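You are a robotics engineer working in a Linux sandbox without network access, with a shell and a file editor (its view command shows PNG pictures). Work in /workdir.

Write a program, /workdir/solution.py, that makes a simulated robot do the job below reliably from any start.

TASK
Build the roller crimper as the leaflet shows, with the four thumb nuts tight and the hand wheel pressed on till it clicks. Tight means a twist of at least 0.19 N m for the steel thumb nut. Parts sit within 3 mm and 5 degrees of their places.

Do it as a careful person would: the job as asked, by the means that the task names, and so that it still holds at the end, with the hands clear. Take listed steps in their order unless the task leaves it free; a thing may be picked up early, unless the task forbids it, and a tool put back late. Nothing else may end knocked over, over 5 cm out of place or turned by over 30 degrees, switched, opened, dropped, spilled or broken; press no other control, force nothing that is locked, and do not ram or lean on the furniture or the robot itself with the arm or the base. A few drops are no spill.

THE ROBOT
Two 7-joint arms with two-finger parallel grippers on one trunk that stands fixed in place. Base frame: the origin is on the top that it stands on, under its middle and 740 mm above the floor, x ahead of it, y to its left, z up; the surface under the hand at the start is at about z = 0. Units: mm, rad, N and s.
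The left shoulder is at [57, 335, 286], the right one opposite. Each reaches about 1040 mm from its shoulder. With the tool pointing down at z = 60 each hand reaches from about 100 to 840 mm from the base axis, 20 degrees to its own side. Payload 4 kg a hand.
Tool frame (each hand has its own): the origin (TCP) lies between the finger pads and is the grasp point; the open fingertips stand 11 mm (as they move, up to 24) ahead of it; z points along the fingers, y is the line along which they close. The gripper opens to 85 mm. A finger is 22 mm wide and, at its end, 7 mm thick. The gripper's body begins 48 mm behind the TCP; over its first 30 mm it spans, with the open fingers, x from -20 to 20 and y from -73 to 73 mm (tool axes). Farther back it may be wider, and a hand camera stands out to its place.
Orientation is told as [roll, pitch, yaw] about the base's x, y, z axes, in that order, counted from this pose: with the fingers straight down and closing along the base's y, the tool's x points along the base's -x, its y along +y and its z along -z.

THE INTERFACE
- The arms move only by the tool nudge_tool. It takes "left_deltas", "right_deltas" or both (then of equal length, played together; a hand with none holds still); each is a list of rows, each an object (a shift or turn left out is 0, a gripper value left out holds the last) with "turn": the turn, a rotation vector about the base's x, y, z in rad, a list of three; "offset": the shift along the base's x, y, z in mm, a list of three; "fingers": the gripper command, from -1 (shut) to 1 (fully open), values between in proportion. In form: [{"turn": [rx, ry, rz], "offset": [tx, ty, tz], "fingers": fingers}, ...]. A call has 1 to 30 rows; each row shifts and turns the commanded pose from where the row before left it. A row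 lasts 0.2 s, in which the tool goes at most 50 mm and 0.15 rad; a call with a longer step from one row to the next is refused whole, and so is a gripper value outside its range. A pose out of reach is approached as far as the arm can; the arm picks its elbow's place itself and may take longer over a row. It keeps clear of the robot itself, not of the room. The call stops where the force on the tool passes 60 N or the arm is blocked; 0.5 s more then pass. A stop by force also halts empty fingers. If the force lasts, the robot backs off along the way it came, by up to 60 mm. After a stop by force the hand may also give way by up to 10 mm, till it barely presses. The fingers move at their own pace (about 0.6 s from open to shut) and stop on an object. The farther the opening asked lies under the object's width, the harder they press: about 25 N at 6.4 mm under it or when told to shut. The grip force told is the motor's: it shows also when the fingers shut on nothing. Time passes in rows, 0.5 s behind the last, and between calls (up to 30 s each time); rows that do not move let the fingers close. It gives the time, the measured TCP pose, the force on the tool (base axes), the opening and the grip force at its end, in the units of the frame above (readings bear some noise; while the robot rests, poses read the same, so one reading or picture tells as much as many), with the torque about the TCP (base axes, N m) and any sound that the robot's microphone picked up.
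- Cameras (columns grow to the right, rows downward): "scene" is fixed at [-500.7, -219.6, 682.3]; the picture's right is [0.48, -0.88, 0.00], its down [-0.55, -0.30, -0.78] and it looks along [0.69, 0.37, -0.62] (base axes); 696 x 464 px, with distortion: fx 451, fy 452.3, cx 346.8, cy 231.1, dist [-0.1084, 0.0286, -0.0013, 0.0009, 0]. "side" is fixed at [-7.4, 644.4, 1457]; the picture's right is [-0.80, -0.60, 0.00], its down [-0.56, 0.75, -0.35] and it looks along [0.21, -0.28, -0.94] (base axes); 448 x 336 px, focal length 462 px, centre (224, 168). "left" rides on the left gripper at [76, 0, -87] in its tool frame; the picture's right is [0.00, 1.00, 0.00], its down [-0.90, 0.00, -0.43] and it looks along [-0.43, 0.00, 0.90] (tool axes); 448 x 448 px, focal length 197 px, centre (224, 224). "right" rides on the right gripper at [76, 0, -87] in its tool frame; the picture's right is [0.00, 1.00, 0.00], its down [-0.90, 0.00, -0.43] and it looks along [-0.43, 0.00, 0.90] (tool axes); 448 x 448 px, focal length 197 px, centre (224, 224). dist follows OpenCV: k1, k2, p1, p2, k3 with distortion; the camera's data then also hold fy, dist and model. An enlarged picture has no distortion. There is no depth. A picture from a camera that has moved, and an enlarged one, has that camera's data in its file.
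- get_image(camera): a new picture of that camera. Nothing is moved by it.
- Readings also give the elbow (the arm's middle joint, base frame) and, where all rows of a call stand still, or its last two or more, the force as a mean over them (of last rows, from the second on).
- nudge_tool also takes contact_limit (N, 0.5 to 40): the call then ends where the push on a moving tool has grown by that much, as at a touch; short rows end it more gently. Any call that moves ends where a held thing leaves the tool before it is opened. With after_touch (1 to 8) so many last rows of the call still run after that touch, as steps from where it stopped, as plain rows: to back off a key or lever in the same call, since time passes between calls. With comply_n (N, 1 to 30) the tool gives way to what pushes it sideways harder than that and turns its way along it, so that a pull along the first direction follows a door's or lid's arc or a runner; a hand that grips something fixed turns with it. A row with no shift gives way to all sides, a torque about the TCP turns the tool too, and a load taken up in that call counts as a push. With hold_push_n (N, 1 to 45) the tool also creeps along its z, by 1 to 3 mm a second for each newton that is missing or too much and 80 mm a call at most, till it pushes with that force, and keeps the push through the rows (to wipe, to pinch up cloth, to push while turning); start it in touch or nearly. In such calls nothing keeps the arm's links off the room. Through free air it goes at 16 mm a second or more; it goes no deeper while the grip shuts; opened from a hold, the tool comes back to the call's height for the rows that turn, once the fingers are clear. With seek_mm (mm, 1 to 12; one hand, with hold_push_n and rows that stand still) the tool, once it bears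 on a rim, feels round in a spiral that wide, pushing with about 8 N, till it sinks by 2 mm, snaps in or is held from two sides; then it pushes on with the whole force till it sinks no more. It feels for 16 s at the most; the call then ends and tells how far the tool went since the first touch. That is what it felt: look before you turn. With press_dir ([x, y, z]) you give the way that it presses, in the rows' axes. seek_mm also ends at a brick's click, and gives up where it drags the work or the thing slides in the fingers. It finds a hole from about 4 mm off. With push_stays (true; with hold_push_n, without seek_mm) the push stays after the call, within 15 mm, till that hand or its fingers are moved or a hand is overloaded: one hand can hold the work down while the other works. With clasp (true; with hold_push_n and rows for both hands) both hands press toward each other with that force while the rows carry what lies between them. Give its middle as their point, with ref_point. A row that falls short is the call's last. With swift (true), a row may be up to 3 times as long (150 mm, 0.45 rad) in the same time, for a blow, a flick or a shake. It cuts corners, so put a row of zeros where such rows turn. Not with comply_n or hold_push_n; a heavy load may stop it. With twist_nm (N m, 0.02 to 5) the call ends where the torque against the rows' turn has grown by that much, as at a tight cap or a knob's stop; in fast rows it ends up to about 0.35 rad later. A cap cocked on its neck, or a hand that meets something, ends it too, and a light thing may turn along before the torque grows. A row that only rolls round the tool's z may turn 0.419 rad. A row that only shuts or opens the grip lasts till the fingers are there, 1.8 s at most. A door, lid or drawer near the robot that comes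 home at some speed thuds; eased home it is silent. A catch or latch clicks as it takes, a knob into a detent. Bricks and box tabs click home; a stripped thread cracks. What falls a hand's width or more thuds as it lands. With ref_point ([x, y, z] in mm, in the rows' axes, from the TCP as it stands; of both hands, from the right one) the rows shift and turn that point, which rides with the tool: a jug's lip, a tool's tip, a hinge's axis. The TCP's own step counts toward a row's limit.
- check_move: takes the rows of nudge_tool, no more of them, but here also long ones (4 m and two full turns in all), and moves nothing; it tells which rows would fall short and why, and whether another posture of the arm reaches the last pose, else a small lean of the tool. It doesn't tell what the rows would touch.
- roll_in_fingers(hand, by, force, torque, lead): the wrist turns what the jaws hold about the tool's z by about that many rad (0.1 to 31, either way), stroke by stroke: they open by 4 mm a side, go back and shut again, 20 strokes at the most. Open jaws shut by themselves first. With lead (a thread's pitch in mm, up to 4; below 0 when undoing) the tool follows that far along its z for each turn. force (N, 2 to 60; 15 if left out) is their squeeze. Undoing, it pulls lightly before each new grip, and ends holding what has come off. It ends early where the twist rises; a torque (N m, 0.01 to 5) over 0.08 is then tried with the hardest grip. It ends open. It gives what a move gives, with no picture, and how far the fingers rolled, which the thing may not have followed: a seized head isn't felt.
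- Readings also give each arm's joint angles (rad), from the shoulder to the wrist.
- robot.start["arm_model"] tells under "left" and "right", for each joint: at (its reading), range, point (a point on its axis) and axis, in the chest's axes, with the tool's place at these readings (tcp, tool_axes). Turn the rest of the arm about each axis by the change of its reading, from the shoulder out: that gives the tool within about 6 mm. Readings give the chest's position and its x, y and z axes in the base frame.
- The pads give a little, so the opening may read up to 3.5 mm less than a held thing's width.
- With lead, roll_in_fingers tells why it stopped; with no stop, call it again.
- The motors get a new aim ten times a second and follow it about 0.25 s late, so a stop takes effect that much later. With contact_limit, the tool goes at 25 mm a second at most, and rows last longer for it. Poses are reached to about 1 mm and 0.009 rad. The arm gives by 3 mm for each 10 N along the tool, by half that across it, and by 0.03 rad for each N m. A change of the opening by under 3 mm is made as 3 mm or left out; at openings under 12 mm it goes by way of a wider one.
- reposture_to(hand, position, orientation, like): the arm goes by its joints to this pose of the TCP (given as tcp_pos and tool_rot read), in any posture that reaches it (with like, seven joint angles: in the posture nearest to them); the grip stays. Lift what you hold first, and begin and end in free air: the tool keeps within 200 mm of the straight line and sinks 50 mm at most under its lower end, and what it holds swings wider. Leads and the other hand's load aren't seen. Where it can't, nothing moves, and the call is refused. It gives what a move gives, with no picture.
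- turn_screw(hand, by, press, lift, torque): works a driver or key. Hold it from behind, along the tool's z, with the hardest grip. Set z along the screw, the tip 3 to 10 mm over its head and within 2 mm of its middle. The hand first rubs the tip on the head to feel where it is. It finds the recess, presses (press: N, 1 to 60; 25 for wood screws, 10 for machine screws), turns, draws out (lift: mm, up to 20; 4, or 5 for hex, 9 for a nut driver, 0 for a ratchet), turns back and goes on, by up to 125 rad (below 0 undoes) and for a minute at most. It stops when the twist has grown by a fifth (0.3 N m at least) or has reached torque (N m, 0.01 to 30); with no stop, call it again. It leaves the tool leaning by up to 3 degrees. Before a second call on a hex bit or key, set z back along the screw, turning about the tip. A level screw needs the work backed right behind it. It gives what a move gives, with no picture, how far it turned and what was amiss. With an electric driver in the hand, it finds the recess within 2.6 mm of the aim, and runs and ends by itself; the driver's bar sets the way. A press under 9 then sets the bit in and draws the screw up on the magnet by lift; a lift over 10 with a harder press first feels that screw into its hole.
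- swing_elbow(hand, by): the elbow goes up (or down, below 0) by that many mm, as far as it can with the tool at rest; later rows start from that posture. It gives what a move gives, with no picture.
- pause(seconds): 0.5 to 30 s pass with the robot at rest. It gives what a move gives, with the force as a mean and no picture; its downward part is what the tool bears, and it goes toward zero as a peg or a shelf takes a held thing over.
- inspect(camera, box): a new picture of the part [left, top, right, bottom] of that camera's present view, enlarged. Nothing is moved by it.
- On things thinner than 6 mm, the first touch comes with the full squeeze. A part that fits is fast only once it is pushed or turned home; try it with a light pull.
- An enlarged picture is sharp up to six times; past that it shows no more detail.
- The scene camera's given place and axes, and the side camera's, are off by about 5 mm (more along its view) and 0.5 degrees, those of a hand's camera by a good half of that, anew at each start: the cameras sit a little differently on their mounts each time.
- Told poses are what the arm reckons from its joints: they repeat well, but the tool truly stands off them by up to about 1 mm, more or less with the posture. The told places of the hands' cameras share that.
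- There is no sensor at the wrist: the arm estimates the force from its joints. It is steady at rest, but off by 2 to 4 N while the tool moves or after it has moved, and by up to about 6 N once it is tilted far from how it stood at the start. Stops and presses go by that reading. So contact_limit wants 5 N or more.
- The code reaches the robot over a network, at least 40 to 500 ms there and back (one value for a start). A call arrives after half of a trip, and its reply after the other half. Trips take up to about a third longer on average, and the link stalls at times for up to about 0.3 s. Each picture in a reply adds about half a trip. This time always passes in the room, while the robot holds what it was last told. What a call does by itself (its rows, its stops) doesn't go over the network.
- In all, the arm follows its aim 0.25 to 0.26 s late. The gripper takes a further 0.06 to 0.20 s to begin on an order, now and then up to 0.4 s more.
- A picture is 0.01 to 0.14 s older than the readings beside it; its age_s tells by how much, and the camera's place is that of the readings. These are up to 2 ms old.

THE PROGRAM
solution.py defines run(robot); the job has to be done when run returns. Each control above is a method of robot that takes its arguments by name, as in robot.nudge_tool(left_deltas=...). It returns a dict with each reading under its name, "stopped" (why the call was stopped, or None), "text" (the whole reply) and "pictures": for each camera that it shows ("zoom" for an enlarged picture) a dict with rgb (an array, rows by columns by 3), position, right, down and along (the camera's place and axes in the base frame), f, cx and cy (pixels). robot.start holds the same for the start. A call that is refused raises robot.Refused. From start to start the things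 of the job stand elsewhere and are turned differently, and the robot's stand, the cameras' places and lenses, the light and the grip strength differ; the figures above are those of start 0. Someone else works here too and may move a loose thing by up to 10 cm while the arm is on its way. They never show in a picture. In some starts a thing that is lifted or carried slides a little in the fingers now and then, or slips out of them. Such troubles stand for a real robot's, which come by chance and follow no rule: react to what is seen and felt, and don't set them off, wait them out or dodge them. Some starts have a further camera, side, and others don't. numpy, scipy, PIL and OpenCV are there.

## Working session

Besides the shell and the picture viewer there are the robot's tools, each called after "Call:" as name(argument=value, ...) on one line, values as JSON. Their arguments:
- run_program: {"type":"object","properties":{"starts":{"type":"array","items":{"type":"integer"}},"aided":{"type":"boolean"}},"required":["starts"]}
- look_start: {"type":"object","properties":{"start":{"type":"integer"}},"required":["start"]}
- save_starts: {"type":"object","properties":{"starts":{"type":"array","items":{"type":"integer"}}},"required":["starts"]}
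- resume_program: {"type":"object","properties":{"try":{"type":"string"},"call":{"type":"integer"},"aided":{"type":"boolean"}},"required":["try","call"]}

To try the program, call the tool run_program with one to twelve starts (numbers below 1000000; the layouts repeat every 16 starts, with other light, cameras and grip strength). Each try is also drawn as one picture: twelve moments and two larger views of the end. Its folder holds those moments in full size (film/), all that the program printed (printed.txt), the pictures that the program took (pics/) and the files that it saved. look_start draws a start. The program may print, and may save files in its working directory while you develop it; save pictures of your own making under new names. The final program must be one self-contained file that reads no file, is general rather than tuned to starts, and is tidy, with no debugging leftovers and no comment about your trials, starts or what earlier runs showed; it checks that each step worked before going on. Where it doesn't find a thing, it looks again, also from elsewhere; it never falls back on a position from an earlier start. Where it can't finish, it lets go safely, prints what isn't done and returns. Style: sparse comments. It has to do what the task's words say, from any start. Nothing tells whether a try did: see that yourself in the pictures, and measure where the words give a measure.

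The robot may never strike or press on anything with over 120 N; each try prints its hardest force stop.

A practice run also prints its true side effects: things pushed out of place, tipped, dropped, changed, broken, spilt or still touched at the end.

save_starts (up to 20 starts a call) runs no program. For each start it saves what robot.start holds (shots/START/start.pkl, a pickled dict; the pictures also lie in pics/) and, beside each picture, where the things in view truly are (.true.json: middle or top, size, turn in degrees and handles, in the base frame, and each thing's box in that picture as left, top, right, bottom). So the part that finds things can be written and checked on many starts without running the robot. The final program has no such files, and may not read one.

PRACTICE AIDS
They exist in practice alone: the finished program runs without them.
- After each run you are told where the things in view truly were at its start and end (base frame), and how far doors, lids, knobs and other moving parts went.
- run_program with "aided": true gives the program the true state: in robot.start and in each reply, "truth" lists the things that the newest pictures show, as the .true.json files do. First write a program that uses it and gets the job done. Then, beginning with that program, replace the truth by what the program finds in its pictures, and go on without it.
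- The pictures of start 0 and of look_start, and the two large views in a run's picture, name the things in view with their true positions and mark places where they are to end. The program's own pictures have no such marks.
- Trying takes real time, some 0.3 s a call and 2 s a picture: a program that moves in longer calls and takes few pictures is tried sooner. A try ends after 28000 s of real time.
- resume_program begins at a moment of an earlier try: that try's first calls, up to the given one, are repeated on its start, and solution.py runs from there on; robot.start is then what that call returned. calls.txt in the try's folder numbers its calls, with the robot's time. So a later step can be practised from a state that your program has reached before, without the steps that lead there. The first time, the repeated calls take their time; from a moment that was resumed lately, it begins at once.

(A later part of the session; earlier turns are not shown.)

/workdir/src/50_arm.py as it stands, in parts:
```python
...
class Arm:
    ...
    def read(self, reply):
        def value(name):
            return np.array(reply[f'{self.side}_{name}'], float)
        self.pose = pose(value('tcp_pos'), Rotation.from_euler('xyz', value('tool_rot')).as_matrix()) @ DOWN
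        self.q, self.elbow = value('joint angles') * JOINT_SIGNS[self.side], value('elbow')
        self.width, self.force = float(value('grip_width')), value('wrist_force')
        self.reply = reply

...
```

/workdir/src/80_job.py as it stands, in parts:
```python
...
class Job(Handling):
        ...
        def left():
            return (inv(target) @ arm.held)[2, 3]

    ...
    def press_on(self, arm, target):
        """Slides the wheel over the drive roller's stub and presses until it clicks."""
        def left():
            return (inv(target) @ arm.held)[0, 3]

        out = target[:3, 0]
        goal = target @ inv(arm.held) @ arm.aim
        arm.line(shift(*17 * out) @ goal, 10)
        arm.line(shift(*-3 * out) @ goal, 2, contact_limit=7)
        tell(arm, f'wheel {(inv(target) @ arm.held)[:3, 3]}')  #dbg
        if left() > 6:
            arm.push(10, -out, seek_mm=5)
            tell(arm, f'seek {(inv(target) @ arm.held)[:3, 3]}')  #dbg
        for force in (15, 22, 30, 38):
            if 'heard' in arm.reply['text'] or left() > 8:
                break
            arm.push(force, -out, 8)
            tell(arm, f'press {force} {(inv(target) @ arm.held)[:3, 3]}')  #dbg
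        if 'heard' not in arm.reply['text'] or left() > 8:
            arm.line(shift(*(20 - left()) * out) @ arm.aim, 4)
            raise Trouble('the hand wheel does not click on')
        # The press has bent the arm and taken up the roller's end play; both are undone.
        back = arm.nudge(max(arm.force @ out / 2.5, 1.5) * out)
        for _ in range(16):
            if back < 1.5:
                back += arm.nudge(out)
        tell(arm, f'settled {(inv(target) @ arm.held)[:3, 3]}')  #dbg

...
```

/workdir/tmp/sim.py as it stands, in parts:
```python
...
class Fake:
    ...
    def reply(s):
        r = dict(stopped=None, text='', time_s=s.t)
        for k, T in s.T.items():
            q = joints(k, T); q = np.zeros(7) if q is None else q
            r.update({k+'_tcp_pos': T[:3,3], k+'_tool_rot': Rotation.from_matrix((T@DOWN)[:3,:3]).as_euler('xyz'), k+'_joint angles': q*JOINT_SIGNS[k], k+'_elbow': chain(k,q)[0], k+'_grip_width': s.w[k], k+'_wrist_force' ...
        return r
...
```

```bash
cd /workdir && cat src/50_arm.py src/60_bench.py; cat final.sh build.sh resume.sh
```

```text
# ---------------------------------------------------------------- one arm

class Arm:
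    """pose is where the tool is, aim is where it was last told to be."""

    def __init__(self, robot, side):
        self.robot, self.side = robot, side
        self.mount = np.eye(4)
        self.part, self.grasp, self.span = None, None, 0
        self.read(robot.start)
        self.aim = self.pose

    def read(self, reply):
        def value(name):
            return np.array(reply[f'{self.side}_{name}'], float)
        self.pose = pose(value('tcp_pos'), Rotation.from_euler('xyz', value('tool_rot')).as_matrix()) @ DOWN
        self.q, self.elbow = value('joint angles') * JOINT_SIGNS[self.side], value('elbow')
        self.width, self.force = float(value('grip_width')), value('wrist_force')
        self.reply = reply

    @property
    def held(self):
        """The pose of the held part."""
        return self.pose @ self.grasp

    def use(self, control, **arguments):
        self.read(getattr(self.robot, control)(hand=self.side, **arguments))
        self.aim = self.pose

    def reposture(self, T):
        """Goes to a pose in the plain elbow-up posture that the planning assumes."""
        self.use('reposture_to', position=T[:3, 3].tolist(),
                 orientation=Rotation.from_matrix((T @ DOWN)[:3, :3]).as_euler('xyz').tolist(),
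                 like=(joints(self.side, T) * JOINT_SIGNS[self.side]).tolist())

    def rows(self, poses):
        return [{'offset': (B[:3, 3] - A[:3, 3]).tolist(), 'turn': rotvec(B @ inv(A)).tolist()}
                for A, B in zip([self.aim, *poses], poses)]

    def play(self, poses, width=None, **options):
        """Runs through these poses; False if the arm was stopped or fell short."""
        for i in range(0, len(poses), 30):
            rows = self.rows(poses[i:i + 30])
            if width is not None:
                rows[0]['fingers'] = float(np.clip(width / 42.5 - 1, -1, 1))
            self.read(self.robot.nudge_tool(**{f'{self.side}_deltas': rows}, **options))
            self.aim = poses[i + len(rows) - 1]
            if self.reply['stopped']:
                self.aim = self.pose
                tell(self, 'STOP')  #dbg
            if self.part and (self.width < self.span - 5 or 'left the tool' in (self.reply['stopped'] or '')):
                part, self.part = self.part, None
                raise Astray(f'the {part.kind.name} slipped out of the fingers', self.held[:3, 3])
            apart, angle = gap(self.aim, self.pose)
            if apart > 3 or angle > .03 or 'hold_push_n' in options:
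                self.aim = self.pose
            if self.reply['stopped'] or apart > 8:
                return False
        return True

    def line(self, goal, step=30., rest=0, **options):
        apart, angle = gap(self.aim, goal)
        n = int(max(apart / step, angle / min(.12, step / 100))) + 1
        return self.play([blend(self.aim, goal, (i + 1) / n) for i in range(n)] + [goal] * rest, **options)

    def nudge(self, offset):
        """Shifts the aim; gives how far the tool itself went that way."""
        start = self.pose
        self.line(shift(*offset) @ self.aim, 2)
        return (self.pose - start)[:3, 3] @ unit(offset)

    def push(self, force, direction, rows=6, **options):
        self.play([self.aim] * rows, hold_push_n=force, press_dir=list(map(float, direction)), **options)

    def grip(self, width):
        self.play([self.aim], width)

    def let_go(self, spare):
        part, self.part = self.part, None
        self.grip(self.span + spare)
        return part

    def load(self):
        return moved(self.grasp, self.part.kind.solids()) if self.part else []

    def solids(self):
        return moved(self.pose, gripper(self.width) + self.load()) + links(self.side, self.elbow, self.pose)

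    def picture(self, points=None):
        """A picture of the hand's camera, enlarged to just hold these points."""
        if points is None:
            return self.robot.get_image(camera=self.side)['pictures'][self.side]
        local = carry(inv(self.pose @ LENS @ self.mount), points)
        uv = np.clip(PIXELS / 2 + FOCAL * local[:, :2] / np.maximum(local[:, 2:], 1), 0, PIXELS)
        half = np.clip(np.ptp(uv, axis=0).max() / 2, 38, PIXELS / 2)
        middle = np.clip((uv.min(0) + uv.max(0)) / 2, half, PIXELS - half)
        frame = [int(round(c)) for c in np.r_[middle - half, middle + half]]
        return self.robot.inspect(camera=self.side, box=frame)['pictures']['zoom']


def perch(side, azimuth, radius=310, height=340, roll=0.):
    out = turn(azimuth * EZ) @ shift(radius, 0, height)
    return shift(*SHOULDERS[side][:2]) @ out @ turn((np.pi + roll) * EZ) @ DOWN


def facing(side, point, roll=0.):
    """The tool upright at a point, its camera turned by roll from the side away from the arm's base."""
    x, y = (point - SHOULDERS[side])[:2]
    return perch(side, np.arctan2(y, x), np.hypot(x, y), point[2], roll)


def clearance(side, postures, shape, obstacles):
    """The least gap between the obstacles and the arm in these postures; shape holds the hand's beads."""
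    spheres, k = [], np.linspace(0, 1, 8)[:, None]
    for q in postures:
        elbow, T = chain(side, q)
        wrist = T[:3, 3] - WRIST * T[:3, 2]
        arm = np.r_[elbow + .6 * k * (SHOULDERS[side] - elbow), elbow + k * (wrist - elbow)]
        spheres += [np.c_[carry(T, shape[:, :3]), shape[:, 3]], np.c_[arm, np.r_[75 - 20 * k, 75 - 27 * k]]]
    return spacing(obstacles, np.vstack(spheres))


def route(side, start, goal, shape, obstacles, seed, margin=22):
    """Tool poses, a row apart, of a free way between two poses; None if there is none."""
    ends = [joints(side, start), joints(side, goal)]
    if ends[0] is None or not in_reach(ends[1]):
        return None
    room = [min(clearance(side, [q], shape, obstacles) - 3, margin) for q in ends]
    poses = [shift(z=rise) @ T @ shift(z=-back) for T in (start, goal)
             for rise, back in ((50, 0), (110, 0), (190, 0), (280, 0), (0, 80), (60, 80), (0, 160))]
    dice, low, high = np.random.default_rng(seed), np.minimum(*ends), np.maximum(*ends)
    for radius in np.r_[dice.uniform(150, 600, 70), dice.uniform(130, 230, 30)]:
        q = dice.uniform(low, high)
        poses.append(perch(side, q[0] + dice.normal(0, .3), radius, dice.uniform(180, 450), dice.normal(0, .3) - q[6]))
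    vias = [q for q in (joints(side, T) for T in poses) if in_reach(q)]
    nodes = np.array(ends + [q for q in vias if clearance(side, [q], shape, obstacles) >= margin])
    lengths = norm((nodes[:, None] - nodes) * [450, 450, 0, 350, 300, 300, 150], axis=2) + 40
    free = set()

    def between(i, j, step):
        return np.linspace(nodes[i], nodes[j], int(lengths[i, j] / step) + 2)[1:]

    for _ in range(1500):
        before = dijkstra(lengths, indices=0, return_predecessors=True)[1]
        if before[1] < 0:
            break
        path = [1]
        while path[0]:
            path.insert(0, before[path[0]])
        for i, j in zip(path, path[1:]):
            need, postures = min([margin] + [room[k] for k in (i, j) if k < 2]), between(i, j, 25)
            middle_first = sorted(range(len(postures)), key=lambda k: (k + 1) % 6 * 99 + abs(k - len(postures) / 2))
            if (i, j) in free or all(clearance(side, [postures[k]], shape, obstacles) >= need for k in middle_first):
                free.add((i, j))
            else:
                lengths[i, j] = lengths[j, i] = 0
                break
        else:
            rows = [start]
            for i, j in zip(path, path[1:]):
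                fine = [chain(side, q)[1] for q in between(i, j, 6)]
                for T, after in zip(fine, fine[1:]):
                    apart, angle = gap(rows[-1], after)
                    if apart > 42 or angle > .135:
                        rows.append(T)
                rows += [fine[-1]] * 2
            return rows[1:]
    return None


# ---------------------------------------------------------------- moving about the bench

class Bench:
    """What is known about the table, and how the arms get about on it."""
    HEADROOM = box((0, 0, -50), (2000, 2000, 105))

    def __init__(self, robot):
        self.robot = robot
        self.arms = [Arm(robot, side) for side in SHOULDERS]
        self.tints = {}
        self.plate, self.edges = None, None
        self.fixtures, self.walls = POST + column('left') + column('right'), []
        self.loose, self.fitted, self.cradles = [], [], {}
        self.perches = {side: [] for side in SHOULDERS}
        self.setbacks = 0

    def other(self, arm):
        return self.arms[arm is self.arms[0]]

    def built(self):
        pegs = [] if self.plate is None else moved(self.plate, PEGS)
        return pegs + [solid for part in self.fitted for solid in part.solids()]

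    def scenery(self, but=None):
        return self.fixtures + self.built() + [s for part in self.loose if part is not but for s in part.solids()]

    def stands(self):
        """The plate itself and the cradles."""
        cradles = {part.kind: part.cradle() for part in self.loose if part.kind.cradled}
        solids = [cradle.solids()[0] for cradle in {**cradles, **self.cradles}.values() if cradle.score > SURE]
        return moved(self.plate, [SLAB]) + [(T, half + (3, 4, 0), 0) for T, half, _ in solids]

    def view(self, camera, picture, of_load=False):
        blind = list(self.fixtures)
        for arm in self.arms:
            own = moved(arm.pose, fingers(arm.width) + ([] if of_load else arm.load()))
            blind += own if arm.side == camera else arm.solids()
        blind = [s for s in blind if distance([s], np.array([picture['position']]))[0] > 0]
        if camera not in self.tints:
            self.tints[camera] = table_tint([picture])
        mounts = {arm.side: arm.mount for arm in self.arms}
        return View(picture, self.tints[camera], mounts.get(camera, np.eye(4)), blind)

    def look(self, arm, solids=(), margin=0., of_load=False):
        """A view of the hand's camera, enlarged to hold these solids."""
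        points = np.vstack([hull_points(solid, margin) for solid in solids]) if solids else None
        return self.view(arm.side, arm.picture(points), of_load)

    def room(self, arm, poses, width, obstacles):
        postures = [joints(arm.side, T) for T in poses]
        if not all(map(in_reach, postures)):
            return -np.inf
        return clearance(arm.side, postures, hand(round(width)), obstacles + self.walls)

    def way(self, arm, goal, alone=False):
        obstacles = self.scenery() + self.walls + [self.HEADROOM] + ([] if alone else self.other(arm).solids())
        return route(arm.side, arm.aim, goal, beads(gripper(arm.width) + arm.load()), obstacles, self.setbacks)

    def unwind(self, arm):
        """Undoes a twist between the shoulder's first and third joints, with the upper arm upright."""
        spots = [T for T in self.perches[arm.side] if joints(arm.side, T)[1] < .1 and abs(joints(arm.side, T)[0]) < 1.7
                 and self.room(arm, [T], 85, self.other(arm).solids()) > 60]
        for T in sorted(spots, key=lambda T: gap(T, arm.pose)[0])[:6:2]:
            rows = self.way(arm, T)
            if rows and arm.play(rows):
                print('unwind', arm.side, arm.q)  #dbg
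                with suppress(self.robot.Refused):
                    return arm.reposture(T)

    def go(self, arm, goal, width=None):
        if abs(arm.q[2]) > 1:
            self.unwind(arm)
        rows = self.way(arm, goal)
        if not rows:
            raise Trouble(f'the {arm.side} arm finds no free way')
        if not arm.play(rows, width):
            print('held up', arm.q, joints(arm.side, goal), arm.pose[:3, 3], goal[:3, 3])  #dbg
            raise Trouble(f'the {arm.side} arm was held up on its way')
        if norm(arm.elbow - chain(arm.side, joints(arm.side, goal))[0]) > 80:
            arm.use('swing_elbow', by=150)

    def travel(self, arm, goal, width=None, then=()):
        """Goes to a pose by a free way; the other arm makes room for that and for the poses in then."""
        rows = self.way(arm, goal, alone=True) or []
        self.park(self.other(arm), self.reaching(arm, [arm.pose, *rows[::4], goal, *then]))
        self.go(arm, goal, width)

    @contextmanager
    def visit(self, arm, above, goal, width=None):
        """Brings the hand to a pose above its goal, and back there afterwards whatever has happened."""
        self.travel(arm, above, width, [goal])
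        try:
            yield
        finally:
            arm.line(pose(above[:3, 3], arm.aim[:3, :3]), 25)

    def park(self, arm, busy):
        """Takes an idle arm well away from the solids in busy."""
        def room(T):
            return clearance(arm.side, [joints(arm.side, T)], hand(85), busy)

        here = room(arm.pose) if joints(arm.side, arm.pose) is not None else 0
        if here < 110:
            options = [(.05 * gap(T, arm.pose)[0] - min(room(T), 200), T) for T in self.perches[arm.side]]
            for _, T in sorted(options, key=lambda option: option[0])[:6]:
                if room(T) > here + 10 and self.way(arm, T):
                    return self.go(arm, T)

    def reaching(self, arm, poses):
        """The solids of this arm at these tool poses."""
        return [solid for T in poses if joints(arm.side, T) is not None for solid in
                moved(T, gripper(40)) + links(arm.side, chain(arm.side, joints(arm.side, T))[0], T)]

    def overview(self):
        """More and more views of the table, the later ones from high above whatever may stand on it."""
        views = [self.view(camera, picture) for camera, picture in self.robot.start['pictures'].items()]
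        for arm in self.arms:
            arm.line(shift(z=max(390 - arm.pose[2, 3], 0)) @ arm.aim, 45)
            x, y = (arm.pose[:3, 3] - SHOULDERS[arm.side])[:2]
            arm.reposture(perch(arm.side, np.arctan2(y, x), 340, 390))
        yield views
        self.walls = [box((0, 0, 0), (2000, 2000, 290))]
        for azimuth, roll, arm in itertools.product((0, .6, -.6), (1.5, -1.5), self.arms):
            T = perch(arm.side, azimuth, 420, 390, roll)
            if self.way(arm, T):
                self.go(arm, T)
                views.append(self.look(arm))
                yield views

    def get_bearings(self):
        for views in self.overview():
            plate = find_plate(views)
            leaflet = None if plate is None else find_leaflet(views, plate)
            if leaflet is not None:
                break
        else:
            raise Trouble('the base plate and the leaflet are not found')
        self.plate = plate
        self.edges = low, high = find_table(views, plate)
        self.fixtures += leaflet_solids(leaflet)
        self.walls = moved(plate, [box((0, high[1] + 500, 0), (2000, 500, 2000)),
                                   box((low[0] - 600, 0, 0), (500, 2000, 2000)),
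                                   box((high[0] + 600, 0, 0), (500, 2000, 2000)),
                                   box((0, low[1] - 650, 0), (2000, 500, 2000))])
        for arm in self.arms:
            perches = [perch(arm.side, a, radius) for a in np.arange(-2.7, 2.8, .3) for radius in (280, 440, 600)]
            self.perches[arm.side] = [T for T in perches if self.room(arm, [T], 85, self.scenery()) > 35]
        return views

    def calibrate(self, arm):
        """Measures the plate's pose and the seat of this hand's camera from three sides."""
        for _ in range(3):
            views = []
            for roll in (-1.7, 0, 1.7):
                self.travel(arm, facing(arm.side, carry(self.plate, (0, -10, 205)), roll), 85)
                views.append(self.look(arm, moved(self.plate, [SLAB]), 5))
            plate, mount, share = calibrate(views, self.plate)
            print('calibrate', arm.side, round(share, 2))  #dbg
            if share > .6:
                self.plate, arm.mount = plate, mount
                return
            plate = find_plate(views + [self.look(arm)])
            self.plate = self.plate if plate is None else plate
        raise Trouble('the base plate cannot be measured')
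#!/bin/bash
# the program without its development lines
cd /workdir; cat src/*.py | grep -v '#dbg' > solution.py; python3 -c "compile(open('solution.py').read(),'s','exec')" && wc -l solution.py
#!/bin/bash
# usage: build.sh [dev files appended]
cd /workdir; cat src/*.py "$@" > solution.py; python3 -c "compile(open('solution.py').read(),'s','exec')" && wc -l solution.py
#!/bin/bash
# usage: resume.sh run call devfile   -> embeds saved state
cd /workdir; python3 - "$1" "$2" > tmp/_state.py <<'EOP'
import pickle,sys
print("\nCALL = %s\nSTATE = pickle.loads(bytes.fromhex('%s'))"%(sys.argv[2],pickle.dumps(pickle.load(open(f'runs/{sys.argv[1]}/states.pkl','rb'))[int(sys.argv[2])]).hex()))
EOP
./build.sh tmp/dbg.py tmp/_state.py tmp/x5.py "${@:3}"
```

```bash
cd /workdir && cp -r src tmp/src_v4 && python3 - <<'E'
p='src/80_job.py'
s=open(p).read()
s=s.replace("""        for force in (15, 22, 30, 38):
            if 'heard' in arm.reply['text'] or left() > 8:
                break
""","""        for force in (15, 19, 22, 26, 31, 38):
            if 'heard' in arm.reply['text'] or not -12 < left() < 8:
                break
""")
open(p,'w').write(s)
E
cat src/70_handle.py
```

```text
# ---------------------------------------------------------------- taking and setting down

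def lean(T):
    return np.arccos(np.clip(abs(T[2, 2]), 0, 1))


def over(T):
    return shift(z=20) @ T @ shift(z=-100)


def squared(grasp, ideal):
    """A part's pose in the tool's frame after the closing fingers have centred it and squared it to them."""
    return pose(grasp[:3, 3] * [1, 0, 1], (turn(rotvec(grasp @ inv(ideal)) * EY) @ ideal)[:3, :3])


@dataclass
class Plan:
    """A way to pick a part up; a useful one brings it to a seat or turns it toward upright."""
    cost: float
    arm: Arm
    part: Part
    grasp: np.ndarray
    span: float
    use: str
    useful: bool = False
    back: np.ndarray = None
    opening: float = 85

    @property
    def tool(self):
        return self.part.pose @ self.grasp

    @property
    def hover(self):
        return shift(*self.back) @ self.tool


class Handling(Survey):
    """Picks parts up and knows how they lie in the hand."""

    def __init__(self, robot):
        super().__init__(robot)
        self.tried = []

    def afloat(self, T, widths):
        """Whether the hand at this pose is clear of the table, the plate and the cradles."""
        ground = [TABLETOP, *self.stands()]
        return min(spacing(ground, hand(round(width), corners=True), T) for width in widths) > .8

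    def delivery(self, arm, kind, grasp, width, seats, least=.3):
        """The easiest way to bring a part, held so, to one of the seats: (cost, seat, spin) or None."""
        options, least, scenery = [], least + 4.5 * (kind is WHEEL), self.scenery()
        for seat, spin in itertools.product(seats, kind.symmetries()):
            T = self.plate @ seat @ spin @ grasp
            cost = strain(arm.side, T) + 3 * lean(T) if lean(T) < .65 and width < 60 else np.inf
            if cost < np.inf:
                cost += strain(arm.side, facing(arm.side, T[:3, 3])) if kind is NUT else 0
                options.append((cost, seat, spin, T))
        for cost, seat, spin, T in sorted(options, key=lambda option: option[0])[:12]:
            poses = [shift(z=rise) @ T for rise in (0, 20, 45, STUD_TOP + 45 - seat[2, 3])]
            if cost < np.inf and self.room(arm, poses, width + 6, scenery) > least:
                return cost, seat, spin
        return None

    def approach(self, plan, others):
        """Settles how far back the hand starts and how wide it opens; gives what that adds to the cost."""
        arm, body, rigid = plan.arm, beads(plan.part.solids()), self.fixtures + self.built()
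        if self.room(arm, [plan.tool], plan.span + 4, others) < 1 or not self.afloat(plan.tool, [plan.span]):
            return np.inf
        for _ in range(4):
            if self.room(arm, [plan.hover], plan.span + 14, rigid) > 14 and \
                    spacing(rigid, body, shift(*plan.back)) > 12:
                break
            plan.back = 1.25 * plan.back
        steps = np.linspace(0, 1, int(norm(plan.back) / 25) + 2) ** 1.5
        poses = [shift(*k * plan.back) @ plan.tool for k in steps]
        if min(spacing(rigid, body, shift(*k * plan.back)) for k in steps) < min(spacing(rigid, body), 0) - 1.5:
            return np.inf
        for spare in (22, 14, 8, 4):
            plan.opening = min(plan.span + spare, 85)
            room = self.room(arm, poses, plan.opening, others) if self.afloat(plan.tool, [plan.opening]) else 0
            if room > spare / 2:
                break
        if room < 1 or strain(arm.side, plan.hover) == np.inf:
            return np.inf
        shoulder = SHOULDERS[self.other(arm).side]
        to_fixtures = self.room(arm, poses, plan.span, self.fixtures)
        to_other_arm = self.room(arm, [plan.tool, plan.hover], 40, [rod(shoulder, shoulder + 400 * EZ, 55)])
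        return .3 * max(16 - room - spare / 2, 0) + .5 * max(14 - to_fixtures, 0) + .12 * max(70 - to_other_arm, 0)

    def plan(self, part):
        """The best way to pick a part up, or None."""
        kind, options, best = part.kind, [], None
        threaded = spacing(self.built(), beads(part.solids())) < -1.5
        for (grasp, width, cost, use), arm in itertools.product(grasps(part), self.arms):
            plan = Plan(cost + 6 * (not part.upright and use != 'turn'), arm, part, grasp, width, use, use == 'turn')
            T = plan.tool
            plan.back = (EZ if threaded else -T[:3, 2]) * (125 if kind.size[0] > 100 else 82) / max(-T[2, 2], .7)
            plan.cost += strain(arm.side, T)
            if plan.cost < np.inf:
                apart = [gap(other, T) for side, other in self.tried if side == arm.side]
                plan.cost += 4 * sum(mm < 10 and angle < .3 for mm, angle in apart)
                options.append(plan)
        others, seats = self.scenery(but=part), self.vacant(kind)
        for plan in sorted(options, key=lambda plan: plan.cost):
            if best and plan.cost > best.cost - .3:
                break
            plan.cost += self.approach(plan, others)
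            if plan.cost < (best.cost if best else np.inf) and part.upright and plan.use == 'lift':
                way = self.delivery(plan.arm, kind, plan.grasp, plan.span, seats)
                plan.cost, plan.useful = plan.cost + (way[0] if way else 6), bool(way)
            if plan.cost < (best.cost if best else np.inf):
                best = plan
        return best

    def measure(self, arm, part):
        """A close look at a loose part; False if it is not where it was."""
        kind, margin = part.kind, 14 + .1 * part.kind.size[0]
        view = self.look(arm, part.solids(), margin)
        found = matches(view, kind, part.pose[:3, 3], margin, .2)[:1] if part.upright else []
        view.hide(self.built())
        yaws = np.arange(-4, 5) * 2 / kind.size[0]
        if part.upright:
            special = {WHEEL: np.arange(0, 2 * np.pi, .07), DRIVE: np.r_[yaws, yaws + np.pi], NUT: [0], BUSH: [0]}
            yaws = special.get(kind, yaws)
        poses = [about(T[:3, 3], turn(yaw * EZ)) @ T for T in [part.pose] + [T for _, T in found] for yaw in yaws]
        T = sweep([view], kind, poses, grid(np.arange(-7, 8), np.arange(-7, 8), [0]), 1)[0]
        spread = [3, 3, .5, .02, .02, .05] if part.askew else [5, 5, .01, 1e-4, 1e-4, .08 if len(yaws) > 1 else 1e-4]
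        swept, kept = (fit([view], kind.outline, start, spread, 1.5) for start in (T, part.pose))
        vague = not part.upright or kind.form == 'roller'
        T, share, _ = kept if part.score == 1 and vague and kept.share > swept.share - .15 else swept
        if part.upright and (pointing(view, kind, T) if kind in (DRIVE, WHEEL) else T[:3, 0] @ part.pose[:3, 0]) < 0:
            T = T @ turn(np.pi * EZ)
        trace(self, 'fitted', view, kind, T, share, found and found[0][0], T[:3, 3] - part.pose[:3, 3])  #dbg
        if share < (.42 if part.score == 1 or (found and found[0][0] > .5) else .6):
            return False
        part.pose, part.score = T, 1.
        return True

    def take(self, plan):
        """Picks a part up from just above it; False if that did not work."""
        arm, part = plan.arm, plan.part
        arm.line(blend(plan.tool, plan.hover, .55), width=plan.opening)
        arm.aim = arm.pose
        for limit in (7, 10):
            if gap(arm.pose, plan.tool)[0] > 3:
                arm.line(plan.tool, 4, contact_limit=limit)
        if gap(arm.pose, plan.tool)[0] > 3:
            return False
        arm.grip(0)
        tell(arm, 'shut')  #dbg
        if not -4 < arm.width - plan.span < (7 if plan.use == 'drag' else 5 if part.askew else 2.5):
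            arm.grip(plan.opening)
            return False
        if plan.use == 'drag':
            self.drag(plan)
            return False
        if part.kind.cradled:
            self.cradles.setdefault(part.kind, part.cradle())
        self.loose.remove(part)
        arm.part, arm.span, self.setbacks = part, plan.span, 0
        arm.grasp = squared(inv(arm.pose) @ part.pose, inv(plan.grasp))
        if part.kind is WHEEL and gap(part.pose, self.plate @ SEATS[WHEEL][0])[0] < 14:
            arm.line(shift(*25 * self.plate[:3, 0]) @ arm.aim, 4)
        arm.line(shift(z=12 if part.kind.cradled else 4) @ arm.aim, 6)
        return True

    def drag(self, plan):
        """Pulls a hemmed-in part, gripped by its end, toward the open."""
        def gain(way):
            room = self.room(arm, [shift(*k * way) @ arm.aim for k in (.5, 1)], plan.opening, others)
            return spacing(others + self.stands()[1:], body, shift(*way)) - 100 * (room < 0) - .1 * abs(way @ axis)

        arm, others, axis = plan.arm, self.scenery(but=plan.part), plan.part.pose[:3, 0]
        body = beads(plan.part.solids())
        way = max((carry(turn(a * EZ), (40, 0, 4)) for a in np.arange(16) * np.pi / 8), key=gain)
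        arm.line(shift(*way) @ arm.aim, 4, contact_limit=20)
        tell(arm, f'dragged {way}')  #dbg
        arm.grip(plan.opening)
        plan.part.pose = shift(*way) @ plan.part.pose

    def in_hand(self, arm):
        """Measures how the part lies in the fingers, where it may have slid."""
        kind, T, axes = arm.part.kind, arm.held, arm.pose[:3, :3].T
        view = self.look(arm, moved(T, kind.solids()), 12, of_load=True)
        spin = 1e-4 if kind.form == 'ring' else .015
        near = sweep([view], kind, [T], grid(np.arange(-4, 4.1, .5), (-.7, 0, .7), [0]) @ axes, .7)[0]
        near = fit([view], kind.outline, near, [2, 2, .6, .005, .01, spin], 1.5, T)
        tilted = [arm.pose @ turn(a * min(2 / kind.size[0], .05) * EY) @ arm.grasp for a in range(-8, 9)]
        slid = sweep([view], kind, tilted, grid(np.arange(-10, 11), [0], np.arange(-6, 11)) @ axes, 1)[0]
        slid = fit([view], kind.outline, slid, [2, 2, 2, .01, .03, spin], 1.5, T)
        for tag, f in (('in hand', near), ('slid', slid)):  #dbg
            trace(self, tag, view, kind, f.pose, f.share, (inv(T) @ f.pose)[:3, 3], 1000 * rotvec(inv(T) @ f.pose))  #dbg
        # One view tells little of how far off a small part is.
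        aside = norm(np.cross((slid.pose - near.pose)[:3, 3], unit(T[:3, 3] - view.eye)))
        best = slid if slid.share > near.share + .1 and (kind.form != 'ring' or aside > 1 or near.share < .4) else near
        if best.share > .4:
            arm.grasp = inv(arm.pose) @ best.pose

    def fetch(self, kind):
        """Returns an arm that holds a part of this kind; one that has fallen or lies on the plate goes first."""
        def urgency(part):
            return 20 * (not part.upright or part.pose[2, 3] > kind.rest + 4) + 5 * min(part.score, .8)

        for _ in range(4):
            plans = list(filter(None, (self.plan(part) for part in self.loose if part.kind is kind)))
            if not plans:
                self.loose = [part for part in self.loose if part.kind is not kind]
                raise Lost(f'the {kind.name} is out of reach')
            plan = min(plans, key=lambda plan: plan.cost - urgency(plan.part))
            arm, part, hover = plan.arm, plan.part, plan.hover
            print('plan', kind.name, arm.side, part.pose[:3, 3].round(), round(plan.cost, 2), round(lean(plan.tool), 2), plan.opening, plan.use, plan.useful, plan.grasp[:3, 3].round())  #dbg
            self.tried.append((arm.side, plan.tool))
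            with self.visit(arm, hover, plan.tool, plan.opening):
                if not self.measure(arm, part):
                    break
                apart, angle = gap(plan.hover, hover)
                if apart < 8 and angle < .15:
                    if self.take(plan):
                        return arm
                    break
            self.tried.pop()
        self.loose.remove(part)
        raise Astray(f'the {kind.name} could not be picked up where it lay', part.pose[:3, 3])

    def free_places(self, arm):
        """Poses on the open table in which this arm can set its part down, the most helpful first."""
        def awkward(cell):
            reach = max(abs(norm((cell - shoulder)[:2]) - 430) for shoulder in SHOULDERS.values())
            return reach + .6 * norm(cell - self.plate[:3, 3]) + 2 * max(-cell[0], 0)

        kind, scenery, body = arm.part.kind, self.scenery(), beads(arm.part.kind.solids())
        room = distance(scenery + self.stands(), self.cells)
        cells = [(awkward(cell) - min(gap, 110), cell) for cell, gap in zip(self.cells, room)
                 if gap > 40 + kind.half[0] / 2 and distance(self.fixtures, cell[None] + 90 * EZ)[0] > 80]
        cells = [cell for _, cell in sorted(cells, key=lambda item: item[0])[:80:2]]
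        ups = [kind.face(-(turn(tilt * EY) @ arm.grasp)[2, :3]) for tilt in (0, .6, -.6)]
        for up in sorted({tuple(up.round(3)): up for up in reversed(ups)}.values(),
                         key=lambda up: kind.turns(up) + (arm.grasp[2, :3] @ up) / 2):
            rest = kind.laid(np.eye(4), 0, up)
            for i, cell in enumerate(cells):
                places = [shift(*cell[:2]) @ turn(yaw * EZ) @ rest for yaw in CLOCK]
                places = [T for T in places if spacing(scenery + self.stands(), body, T) > 25]
                for place in sorted(places, key=lambda T: strain(arm.side, T @ inv(arm.grasp)))[i % 3:][:1]:
                    T = place @ inv(arm.grasp)
                    if strain(arm.side, T) < np.inf and self.afloat(shift(z=1.5) @ T, [arm.span]) and \
                            self.room(arm, [T, over(T)], arm.span + 10, scenery) > 12:
                        yield place

    def set_down(self, arm, place):
        goal = place @ inv(arm.grasp)
        with self.visit(arm, over(goal), goal):
            arm.line(shift(z=20) @ goal)
            for limit in (6, 9, 12):
                if arm.pose[2, 3] > goal[2, 3] + 2.5:
                    arm.line(shift(z=-12) @ goal, 3, contact_limit=limit)
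            tell(arm, f'set down {arm.pose[2, 3] - goal[2, 3]:.1f}')  #dbg
            sure = not arm.part.askew and abs(arm.pose[2, 3] - goal[2, 3]) < 4
            part = arm.let_go(12)
        if not sure:
            raise Astray(f'the {part.kind.name} needs a new look', place[:3, 3])
        self.loose.append(Part(part.kind, part.kind.tidy(place)))

    def pass_on(self, arm):
        """Sets the part down where a new grip helps it on, or else wherever there is room."""
        kind, places = arm.part.kind, []
        for place in itertools.islice(self.free_places(arm), 30):
            if self.way(arm, over(place @ inv(arm.grasp)), alone=True):
                places.append(place)
                plan = self.plan(Part(kind, kind.tidy(place)))
                if plan and plan.useful:
                    print('pass on', place[:3, 3], place[2, :3])  #dbg
                    return self.set_down(arm, place)
        if not places:
            raise Trouble(f'there is no place to put the {kind.name} down')
        self.set_down(arm, places[0])

    def release_below(self, arm):
        """Lowers the part till it touches whatever is under it, and leaves it there."""
        above = arm.aim
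        arm.line(shift(z=-arm.held[2, 3]) @ above, 4, contact_limit=8)
        arm.let_go(12)
        arm.line(above)
```

```bash
cd /workdir && cat src/65_survey.py; grep -h "press \|settled\|wheel \[" runs/036*/*/log.txt runs/036*/log.txt 2>/dev/null | head -70; ls runs | tail -5
```

```text
# ---------------------------------------------------------------- keeping track of the parts

SURE = .6


def strain(side, T):
    """How awkward a tool pose is for the arm; infinite out of reach."""
    q = joints(side, T)
    if not in_reach(q) or q[5] < .2:
        return np.inf
    return .2 * abs(q[6]) + 2 * max(abs(q[6]) - 1.5, 0) + 3 * max(q[3] - 2.25, .7 - q[3], 0) + max(abs(q[4]) - 1, 0)


class Survey(Bench):
    """Knows where the loose parts lie, and finds those that have gone astray."""

    @cached_property
    def cells(self):
        (x0, y0), (x1, y1) = self.edges
        cells = carry(self.plate, grid(np.arange(x0, x1, 25), np.arange(y0, y1, 25), [PLATE_TOP + 5]))
        return cells[self.on_table(cells)]

    def on_table(self, points, beside=()):
        local = carry(inv(self.plate), points)
        low, high = self.edges
        inside = ((local[:, :2] > low + 20) & (local[:, :2] < high - 30)).all(1)
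        inside[inside] = distance([*self.fixtures, *beside], points[inside] * [1, 1, 0]) > 3
        return inside

    def vacant(self, kind):
        return [seat for seat in SEATS[kind] if not any(
            part.kind is kind and gap(part.pose, self.plate @ seat)[0] < 5 for part in self.fitted)]

    def note(self, view):
        """Adds what the view shows to the list of loose parts; what is seen from afar counts only as a hint."""
        found = [Part(kind, T, score * np.interp(norm(T[:3, 3] - view.eye), (450, 800), (1, SURE)))
                 for kind in SEATS
                 for score, T in sightings(view, kind, lambda points: self.on_table(points, moved(self.plate, [SLAB])))]
        kept = []
        for part in sorted(self.loose + found, key=lambda part: -part.score):
            apart = [gap(part.pose, other.pose)[0] for other in kept if other.kind is part.kind]
            if len(apart) < part.kind.count and not any(map(part.overlaps, kept)) and \
                    (part.score > SURE or min(apart, default=99) > 45):
                kept.append(part)
        self.loose = kept

    def around(self, point, radius):
        return np.exp(-(norm((self.cells - point)[:, :2], axis=1) / radius) ** 2)

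    def tour(self, interest, count=16):
        """Views of the table's cells, those of most interest first."""
        scenery, lookouts = self.scenery(), []
        for arm, azimuth, radius, roll in itertools.product(self.arms, np.arange(-2.8, 2.9, .4), (260, 400, 540),
                                                            (-1.2, 0, 1.2)):
            T = perch(arm.side, azimuth, radius, 230, roll)
            if self.room(arm, [T], 85, scenery) > 30:
                local = carry(inv(T @ LENS), self.cells)
                seen = (np.abs(local[:, :2]).max(1) < 1.02 * local[:, 2]) & (local[:, 2] < 450)
                blind = self.fixtures + self.built()[len(PEGS):] + moved(T, fingers(85))
                seen[seen] = ~hidden(blind, (T @ LENS)[:3, 3], self.cells[seen], 12)
                lookouts.append((arm, T, seen))
        while count and lookouts:
            gains = [interest @ seen / (1500 + gap(T, arm.pose)[0]) for arm, T, seen in lookouts]
            arm, T, seen = lookouts.pop(int(np.argmax(gains)))
            if self.way(arm, T, alone=True):
                self.travel(arm, T, 85)
                yield self.look(arm)
                interest, count = np.where(seen, .15 * interest, interest), count - 1

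    def take_stock(self):
        """Looks round until every part has been seen well."""
        hints = sum(4 * self.around(part.pose[:3, 3], 60) for part in self.loose if part.score <= SURE)
        tour = self.tour(self.around(self.plate[:3, 3], 600) + hints)
        while sum(part.score > SURE for part in self.loose) < sum(kind.count for kind in SEATS):
            view = next(tour, None)
            if view is None:
                break
            self.note(view)
            trace(self, 'stock', view, None, None, [p.kind.name[:5] for p in self.loose if p.score <= SURE], len(self.loose))  #dbg

    def evidence(self, view, kind):
        """One for pixels that have this kind's colour and no known look-alike, minus one for the bare ground."""
        if kind.colour in ('steel', 'white', 'black'):
            alike, known = (PLAIN, DRIVE, NUT, DOUBLE, LOWER, WHEEL), moved(self.plate, PEGS)
        elif kind.colour in ('yellow', 'gold', 'wood'):
            alike = (DRIVE, TABLE, BUSH)
            known = moved(self.plate, MARKS) + ([] if kind is DRIVE else self.stands()[1:])
        else:
            alike, known = (kind, WHEEL), []
        parts = [part for part in self.fitted + self.loose if part.score > SURE]
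        known += [solid for part in parts if part.kind in alike for solid in part.solids()]
        paint = view.colours['steel' if kind is DOUBLE else kind.colour] * view.free_of(known)
        bare = np.maximum(view.colours['table'], view.colours['green'])
        bare *= view.free_of([solid for part in parts for solid in part.solids()])
        low, high = self.edges
        beyond = view.free_of(moved(self.plate, [box((*(low + high) / 2, 10), (*(high - low) / 2 - 15, 10))]))
        return (paint - bare * (1 - paint)) * view.clear * (1 - beyond)

    def patches(self, view, kind):
        """Lines of sight to the patches of colour that could be a stray part of this kind."""
        scale = view.scale(view.on_level(view.size[None] / 2, 0)[0])
        small, wide = (np.ones((int(mm * scale) + 2 | 1,) * 2, np.uint8) for mm in (1.5, .1 * kind.size[0]))
        mask = (self.evidence(view, kind) > .5).astype(np.uint8)
        mask = cv2.morphologyEx(cv2.morphologyEx(mask, cv2.MORPH_OPEN, small), cv2.MORPH_CLOSE, wide)
        stats, middles = (a[1:] for a in cv2.connectedComponentsWithStats(mask)[2:])
        points, rays = view.on_level(middles, kind.rest), []
        for (_, _, w, h, area), point, ray, on in zip(stats, points, view.rays(middles), self.on_table(points)):
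            scale = view.scale(point)
            if on and area > max(.15 * kind.size[0] * min(kind.size) * scale ** 2, 10) and \
                    max(w, h) / scale < 2 * norm(kind.size) + 60:
                rays.append((view.eye, ray))
        return rays

    def vantages(self, kind, point):
        """An arm and up to three poses from which its camera sees what lies round a point from different sides."""
        scenery, choices = self.scenery(), []
        blind = [solid for solid in scenery if distance([solid], point[None])[0] > 3]
        core = point + grid((-8, 8), (-8, 8), [8])
        rim = hull_points(rod(point, point + EZ, 20 + .6 * kind.size[0]))[::2]
        sights = unit(np.array([(0, -.35, 1), (0, -.8, 1), (.5, -.2, 1), (-.5, -.2, 1), (0, 0, 1)]))
        for arm in self.arms:
            options, chosen, total = [], [], 0
            for azimuth, tilt, sight, more in itertools.product(CLOCK, (0, .35, -.35), sights, (0, 80)):
                back = carry(LENS, (225 + .4 * kind.size[0] + more) * sight)
                T = shift(*point) @ turn(azimuth * EZ) @ DOWN @ turn(tilt * EY) @ shift(*-back)
                cost, eye = strain(arm.side, T) + 3 * abs(tilt) + more / 80, (T @ LENS)[:3, 3]
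                if cost < np.inf and T[2, 3] > 100 and self.room(arm, [T], 85, scenery) > 28:
                    local = carry(inv(T @ LENS), rim)
                    lost = hidden(moved(T, fingers(85)), eye, rim) | (np.abs(local[:, :2]).max(1) > 1.1 * local[:, 2])
                    cost += 10 * hidden(blind, eye, core).mean() + 10 * lost.mean()
                    options.append((cost, T, unit(eye - point)))
            for _ in range(12):
                if options and len(chosen) < 3:
                    costs = [cost + sum(.4 * gap(T, S)[1] + 14 * max(.75 - norm(way - other), 0) for S, other in chosen)
                             for cost, T, way in options]
                    _, T, way = options.pop(int(np.argmin(costs)))
                    if self.way(arm, T, alone=True):
                        chosen, total = chosen + [(T, way)], total + min(costs) - 30
            choices.append((total + norm(arm.pose[:3, 3] - point) / 300, arm, [T for T, _ in chosen]))
        _, arm, poses = min(choices, key=lambda choice: choice[0])
        return arm, sorted(poses, key=lambda T: abs(joints(arm.side, T)[6] - arm.q[6]))

    def examine(self, kind, ray, height, source):
        """Looks from several sides at what lies on a line of sight; gives the part that fits it best, or None."""
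        points, views = at_height(ray, np.arange(3., 140, 2)), []
        belief = -.004 * np.abs(points[:, 2] - height)
        arm, poses = self.vantages(kind, at_height(ray, height))
        for T in poses:
            self.travel(arm, T, 85)
            view = self.look(arm)
            belief += view.sample(cv2.GaussianBlur(self.evidence(view, kind), (0, 0), 3), view.project(points))
            point = points[belief.argmax()]
            trace(self, 'wide', view, None, None, point, belief.max())  #dbg
            if views and belief.max() < -.3:
                return None
            if kind.size[0] < 100:
                view = self.look(arm, [rod(point - 15 * EZ, point + 15 * EZ, 22 + .8 * kind.size[0])])
            views.append(view)
        if len(views) < 2:
            return None
        snapshot(self, kind, views, point, source)  #dbg
        return self.sort_out(kind, views, point, source)

    def identify(self, kind, views, point, source, former=None):
        evidence = [self.evidence(view, kind) for view in views]
        for view in views:
            view.hide(self.built())
        ground = [TABLETOP, *moved(self.plate, [SLAB])] + [solid for part in self.fitted for solid in part.solids()]
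        part = locate(views, evidence, kind, point, ground, source, former)
        if kind in (WHEEL, DRIVE) and sum(pointing(view, kind, part.pose) for view in views) < 0:
            part.pose = part.pose @ turn(np.pi * EZ)
        for view in views:  #dbg
            trace(self, 'examine', view, kind, part.pose, kind.name, part.score, part.info, part.pose[:3, 3], part.pose[2, :3], 'askew' * part.askew)  #dbg
        return part

    def review(self, things, views, point):
        """Finds anew those of these things that lie near a point, where a falling part may have pushed them."""
        near = [thing for thing in things if thing.kind.size[0] > 100 and norm(thing.pose[:3, 3] - point) < 200]
        for thing in near:
            thing.score = .5
        for thing in near:
            found = self.identify(thing.kind, views, thing.pose[:3, 3], point, thing)
            if found.score > .5:
                thing.pose, thing.askew, thing.score = found.pose, found.askew, .9

    def sort_out(self, kind, views, point, source):
        """The stray part that the views show; after a long one's fall its neighbours are looked over as well."""
        if kind.size[0] > 100:
            self.review([part for part in self.loose if part.kind is not kind], views, point)
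        part = self.identify(kind, views, point, source)
        if kind.size[0] > 100 and part.score > .4:
            for view in views:
                view.hide(part.solids())
            self.review(self.cradles.values(), views, point)
        return part

    def suspects(self, kind, place):
        """Lines of sight along which a stray part may lie, each with its likely height."""
        def overviews():
            yield self.look(min(self.arms, key=lambda arm: norm(arm.pose[:3, 3] - place)))
            yield from itertools.islice(tour, 3)
            yield self.view('scene', self.robot.get_image(camera='scene')['pictures']['scene'])
            yield from tour

        def remoteness(ray):
            return norm((at_height(ray, kind.rest) - place)[:2])

        for seat in self.vacant(kind):
            point = carry(self.plate, seat[:3, 3])
            if norm((point - place)[:2]) < 20 and place[2] > point[2] - 5:
                yield (point, EZ), point[2]
        tour, far = self.tour(.02 + self.around(place, 150)), []
        for i, view in enumerate(overviews()):
            far += self.patches(view, kind)
            trace(self, 'overview', view, None, None, [at_height(ray, kind.rest)[:2].round().tolist() for ray in far])  #dbg
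            near = sorted((ray for ray in far if remoteness(ray) < 150 * (i + 1)), key=remoteness)
            far = [ray for ray in far if remoteness(ray) >= 150 * (i + 1)]
            yield from ((ray, kind.rest) for ray in near)

    def hunt(self, kind, place):
        """Finds a stray part however it lies, looking first round the place where it was last."""
        found, tried, enough = [], [], .5 if kind.form == 'roller' else SURE
        for ray, height in self.suspects(kind, place):
            point = at_height(ray, height)
            if sum(norm(point - other) < 20 + .2 * kind.size[0] for other in tried) < 2:
                tried.append(point)
                part = self.examine(kind, ray, height, place)
                if part and part.score > .4 and (part.score < SURE or norm((part.pose[:3, 3] - point)[:2]) > 70):
                    part = self.examine(kind, (part.pose[:3, 3], EZ), part.pose[2, 3], place) or part
                found += filter(None, [part])
                if len(tried) > 11 or any(part.score > enough for part in found):
                    break
        best = max(found, key=lambda part: part.score, default=None)
        if not best or best.score < .35:
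            raise Lost(f'the {kind.name} is not found')
        best.score = 1. if best.score > enough else .5
        self.loose = [part for part in self.loose
                      if not (part.overlaps(best) and (part.kind is kind or part.score < SURE))] + [best]
   wheel [-1.03 -0.34 -0.02] 2240.2 err [-0.7 -2.5  1. ] [-4. -4. -3.] z 77.8 F [-0.9 -6.6  2.6] w 45.6  
   press 15 [-1.22 -0.63  0.32] 2242.4 err [0. 0. 0.] [ 0.  0. -0.] z 78.2 F [ -0.8 -15.1   0.4] w 45.6  
   press 22 [-2.38 -1.21  1.25] 2244.7 err [0. 0. 0.] [-0. -0.  0.] z 79.2 F [  0.3 -23.   -2.1] w 45.6  ['heard: snap']
   settled [ 0.01 -0.24  0.61] 2249.7 err [-0.  -0.5  0.2] [-0. -2. -2.] z 78.4 F [-1.5  3.7  5.6] w 45.6  
   wheel [-0.68  0.56 -0.29] 1511.4 err [ 1.2 -2.3  0.6] [ 1.  4. -2.] z 79.9 F [-0.9 -3.9 -0.1] w 45.6  
   press 15 [-1.31  0.22 -0.49] 1513.6 err [0. 0. 0.] [-0. -0.  0.] z 79.7 F [ -0.4 -14.9   3. ] w 45.6  
   press 22 [-2.28  0.22 -0.59] 1515.7 err [0. 0. 0.] [ 0.  0. -0.] z 79.6 F [ -0.3 -22.1   5. ] w 45.9  ['heard: snap']
   settled [-0.08  0.02 -0.79] 1520.3 err [-0.  -0.1 -0.1] [ 0.  0. -0.] z 79.4 F [-0.2  0.3 -1.8] w 45.9  
   wheel [0.63 0.41 0.12] 1608.3 err [0. 0. 0.] [0. 0. 0.] z 79.6 F [ 0.8 -6.7 -1.1] w 46.0  
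   press 15 [ 0.03 -0.17  0.62] 1610.6 err [0. 0. 0.] [-0.  0. -0.] z 80.1 F [  1.2 -15.4  -2.6] w 46.0  
   press 22 [-0.65 -0.74  1.02] 1613.0 err [0. 0. 0.] [-0.  0.  0.] z 80.5 F [  0.7 -21.9  -2.5] w 46.0  ['heard: snap']
   settled [2.81 0.14 0.01] 1620.1 err [-0.   0.8  0. ] [7. 2. 1.] z 79.5 F [-2.4  1.3 -0.5] w 46.0  
   wheel [ 6.89 -1.32  0.05] 1612.0 err [0. 0. 0.] [-0.  0.  0.] z 79.0 F [-4.4 -2.8  2.8] w 45.6 stopped in row 9 (left hand): the force on the tool changed by as much as was asked; the commanded pose now li 
   press 15 [-2.92 -2.3   1.67] 1632.3 err [0. 0. 0.] [ 0. -0.  0.] z 80.6 F [ -9.4 -14.9  -7.8] w 45.6  
   press 22 [-5.52  0.04  1.37] 1634.5 err [0. 0. 0.] [0. 0. 0.] z 80.3 F [ -4.5 -20.9  -9.1] w 45.6  ['heard: snap']
   settled [-2.71  0.4   1.27] 1640.5 err [0.3 1.7 0. ] [6. 1. 2.] z 80.2 F [-7.5  1.7 -2.2] w 45.6  
   wheel [-0.88 -0.43  0.01] 1752.3 err [-0.  -2.3  0.2] [-8.  3.  3.] z 79.0 F [-0.9 -2.2  0.5] w 46.1  
   press 15 [-1.43 -0.56  1.41] 1754.7 err [0. 0. 0.] [-0.  0. -0.] z 80.4 F [  1.7 -15.1  -4. ] w 46.1  
   press 22 [-2.25 -0.45  1.52] 1757.0 err [0. 0. 0.] [-0.  0. -0.] z 80.5 F [ -0.8 -22.   -5.8] w 46.1  ['heard: snap']
   settled [-0.05 -0.25  0.11] 1763.6 err [-0.2  0.6 -0.2] [ 5.  2. -1.] z 79.1 F [ 1.1  3.6 -1.5] w 46.1  
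   wheel [ 1.78 -1.29  0.53] 1757.6 err [0. 0. 0.] [0. 0. 0.] z 78.7 F [ 0.   1.5 -0.4] w 45.5 stopped in row 10 (left hand): the force on the tool changed by as much as was asked; the commanded pose now l 
   press 15 [ 0.71 -0.92  0.82] 1760.1 err [0. 0. 0.] [ 0.  0. -0.] z 79.0 F [-14.2  -6.9   1.3] w 45.5  
   press 22 [-0.25 -1.27  0.92] 1762.5 err [0. 0. 0.] [-0.  0. -0.] z 79.1 F [-20.  -10.9   1.1] w 45.5  ['heard: snap']
   settled [ 1.55 -1.38  0.83] 1770.2 err [-0.   0.2  0. ] [ 1. -2. -1.] z 79.0 F [2.2 5.8 2.4] w 45.9  
   wheel [0.96 0.1  0.38] 1911.5 err [0. 0. 0.] [-0. -0.  0.] z 79.0 F [-1.7 -1.5 -0.7] w 45.6 stopped in row 11 (left hand): the force on the tool changed by as much as was asked; the commanded pose now l 
   press 15 [ 0.28 -0.3   1.97] 1913.8 err [0. 0. 0.] [0. 0. 0.] z 80.6 F [ -0.3 -14.1  -3.5] w 45.6  
   press 22 [-1.1  -0.31  1.77] 1916.1 err [0. 0. 0.] [-0.  0.  0.] z 80.4 F [  0.8 -22.9  -7.3] w 45.6  ['heard: snap']
   settled [2.03 0.36 0.98] 1921.5 err [ 0.1 -0.8  0.2] [-0. -2. -0.] z 79.6 F [-0.4  4.   1.5] w 45.6  
   wheel [0.91 0.69 0.5 ] 1790.2 err [0. 0. 0.] [-0.  0. -0.] z 79.4 F [-1.  -0.5 -2.8] w 46.0 stopped in row 11 (left hand): the force on the tool changed by as much as was asked; the commanded pose now l 
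   press 15 [-0.09 -0.26  1.08] 1792.5 err [0. 0. 0.] [ 0. -0. -0.] z 80.0 F [  1.  -15.   -5.1] w 46.0  
   press 22 [-0.62  0.23  1.38] 1794.8 err [0. 0. 0.] [-0.  0.  0.] z 80.3 F [  1.2 -21.9  -6.2] w 46.0  ['heard: snap']
   settled [1.96 0.68 0.1 ] 1801.9 err [ 0.1 -0.3  0. ] [ 1.  0. -3.] z 79.0 F [-0.5  3.4 -0.4] w 45.6  
   wheel [0.1  0.23 0.28] 1785.4 err [ 0.8 -2.3  1.2] [-9.  5. -4.] z 79.4 F [ 0.9 -7.  -0.3] w 46.0  
   press 15 [-0.26  0.76  0.59] 1787.9 err [0. 0. 0.] [-0. -0. -0.] z 79.7 F [  1.1 -14.9  -1.4] w 46.0  
   press 22 [-1.06  0.48  1.49] 1790.5 err [0. 0. 0.] [ 0. -0.  0.] z 80.6 F [  1.9 -21.6  -3.5] w 46.0  ['heard: snap']
   settled [1.64 0.36 0.37] 1798.5 err [-0.4 -0.1  0.1] [10. -2. -1.] z 79.5 F [2.3 0.7 0.3] w 46.0  
   wheel [0.09 0.45 1.01] 1525.8 err [-0.  -2.8  0.2] [-6. -6. -1.] z 78.7 F [-2.4 -3.9 -1.5] w 46.1  
   press 15 [-0.19  0.18  2.13] 1528.1 err [0. 0. 0.] [-0. -0.  0.] z 79.8 F [ -0.1 -14.   -3.1] w 46.1  
   press 22 [-1.19  0.18  2.04] 1530.5 err [0. 0. 0.] [ 0.  0. -0.] z 79.7 F [ -1.1 -21.2  -5.7] w 46.1  ['heard: snap']
   settled [0.63 0.23 1.11] 1538.2 err [0.1 2.5 0.3] [8. 0. 3.] z 78.8 F [-3.1  3.1 -0.9] w 46.1  
   wheel [ 0.69 -0.59  0.14] 1809.1 err [0. 0. 0.] [0. 0. 0.] z 78.8 F [-1.6 -6.6 -2.4] w 45.8  
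   press 15 [ 0.62 -0.63  0.53] 1811.3 err [0. 0. 0.] [-0.  0. -0.] z 79.2 F [ -1.  -15.3  -3.6] w 45.8  
   press 22 [-0.51 -1.2   1.02] 1813.5 err [0. 0. 0.] [ 0.  0. -0.] z 79.7 F [ -0.2 -22.1  -5.5] w 45.8  ['heard: snap']
   settled [ 1.51 -0.96  0.04] 1819.6 err [-0.1  2.6  0.1] [5. 2. 2.] z 78.7 F [-3.1  3.  -0.7] w 45.8  
   wheel [10.24  0.18 -0.53] 1656.8 err [0. 0. 0.] [-0. -0. -0.] z 76.8 F [ 2.6 -1.   0.4] w 45.6 stopped in row 8 (left hand): the force on the tool changed by as much as was asked; the commanded pose now li 
   press 15 [-1.25  2.3   1.99] 1664.6 err [0. 0. 0.] [-0.  0.  0.] z 79.3 F [  2.2 -15.7  -2.9] w 45.6  
   press 22 [-1.92  2.22  2.19] 1666.8 err [0. 0. 0.] [-0. -0. -0.] z 79.5 F [  1.8 -21.7  -6.5] w 45.6  ['heard: snap']
   settled [0.58 2.99 1.18] 1672.5 err [0.  2.1 0.1] [ 3. -0.  2.] z 78.5 F [ 1.2  0.8 -3.6] w 45.6  
036_start76
036_start78
036_start79
037_start51
038_start51
```

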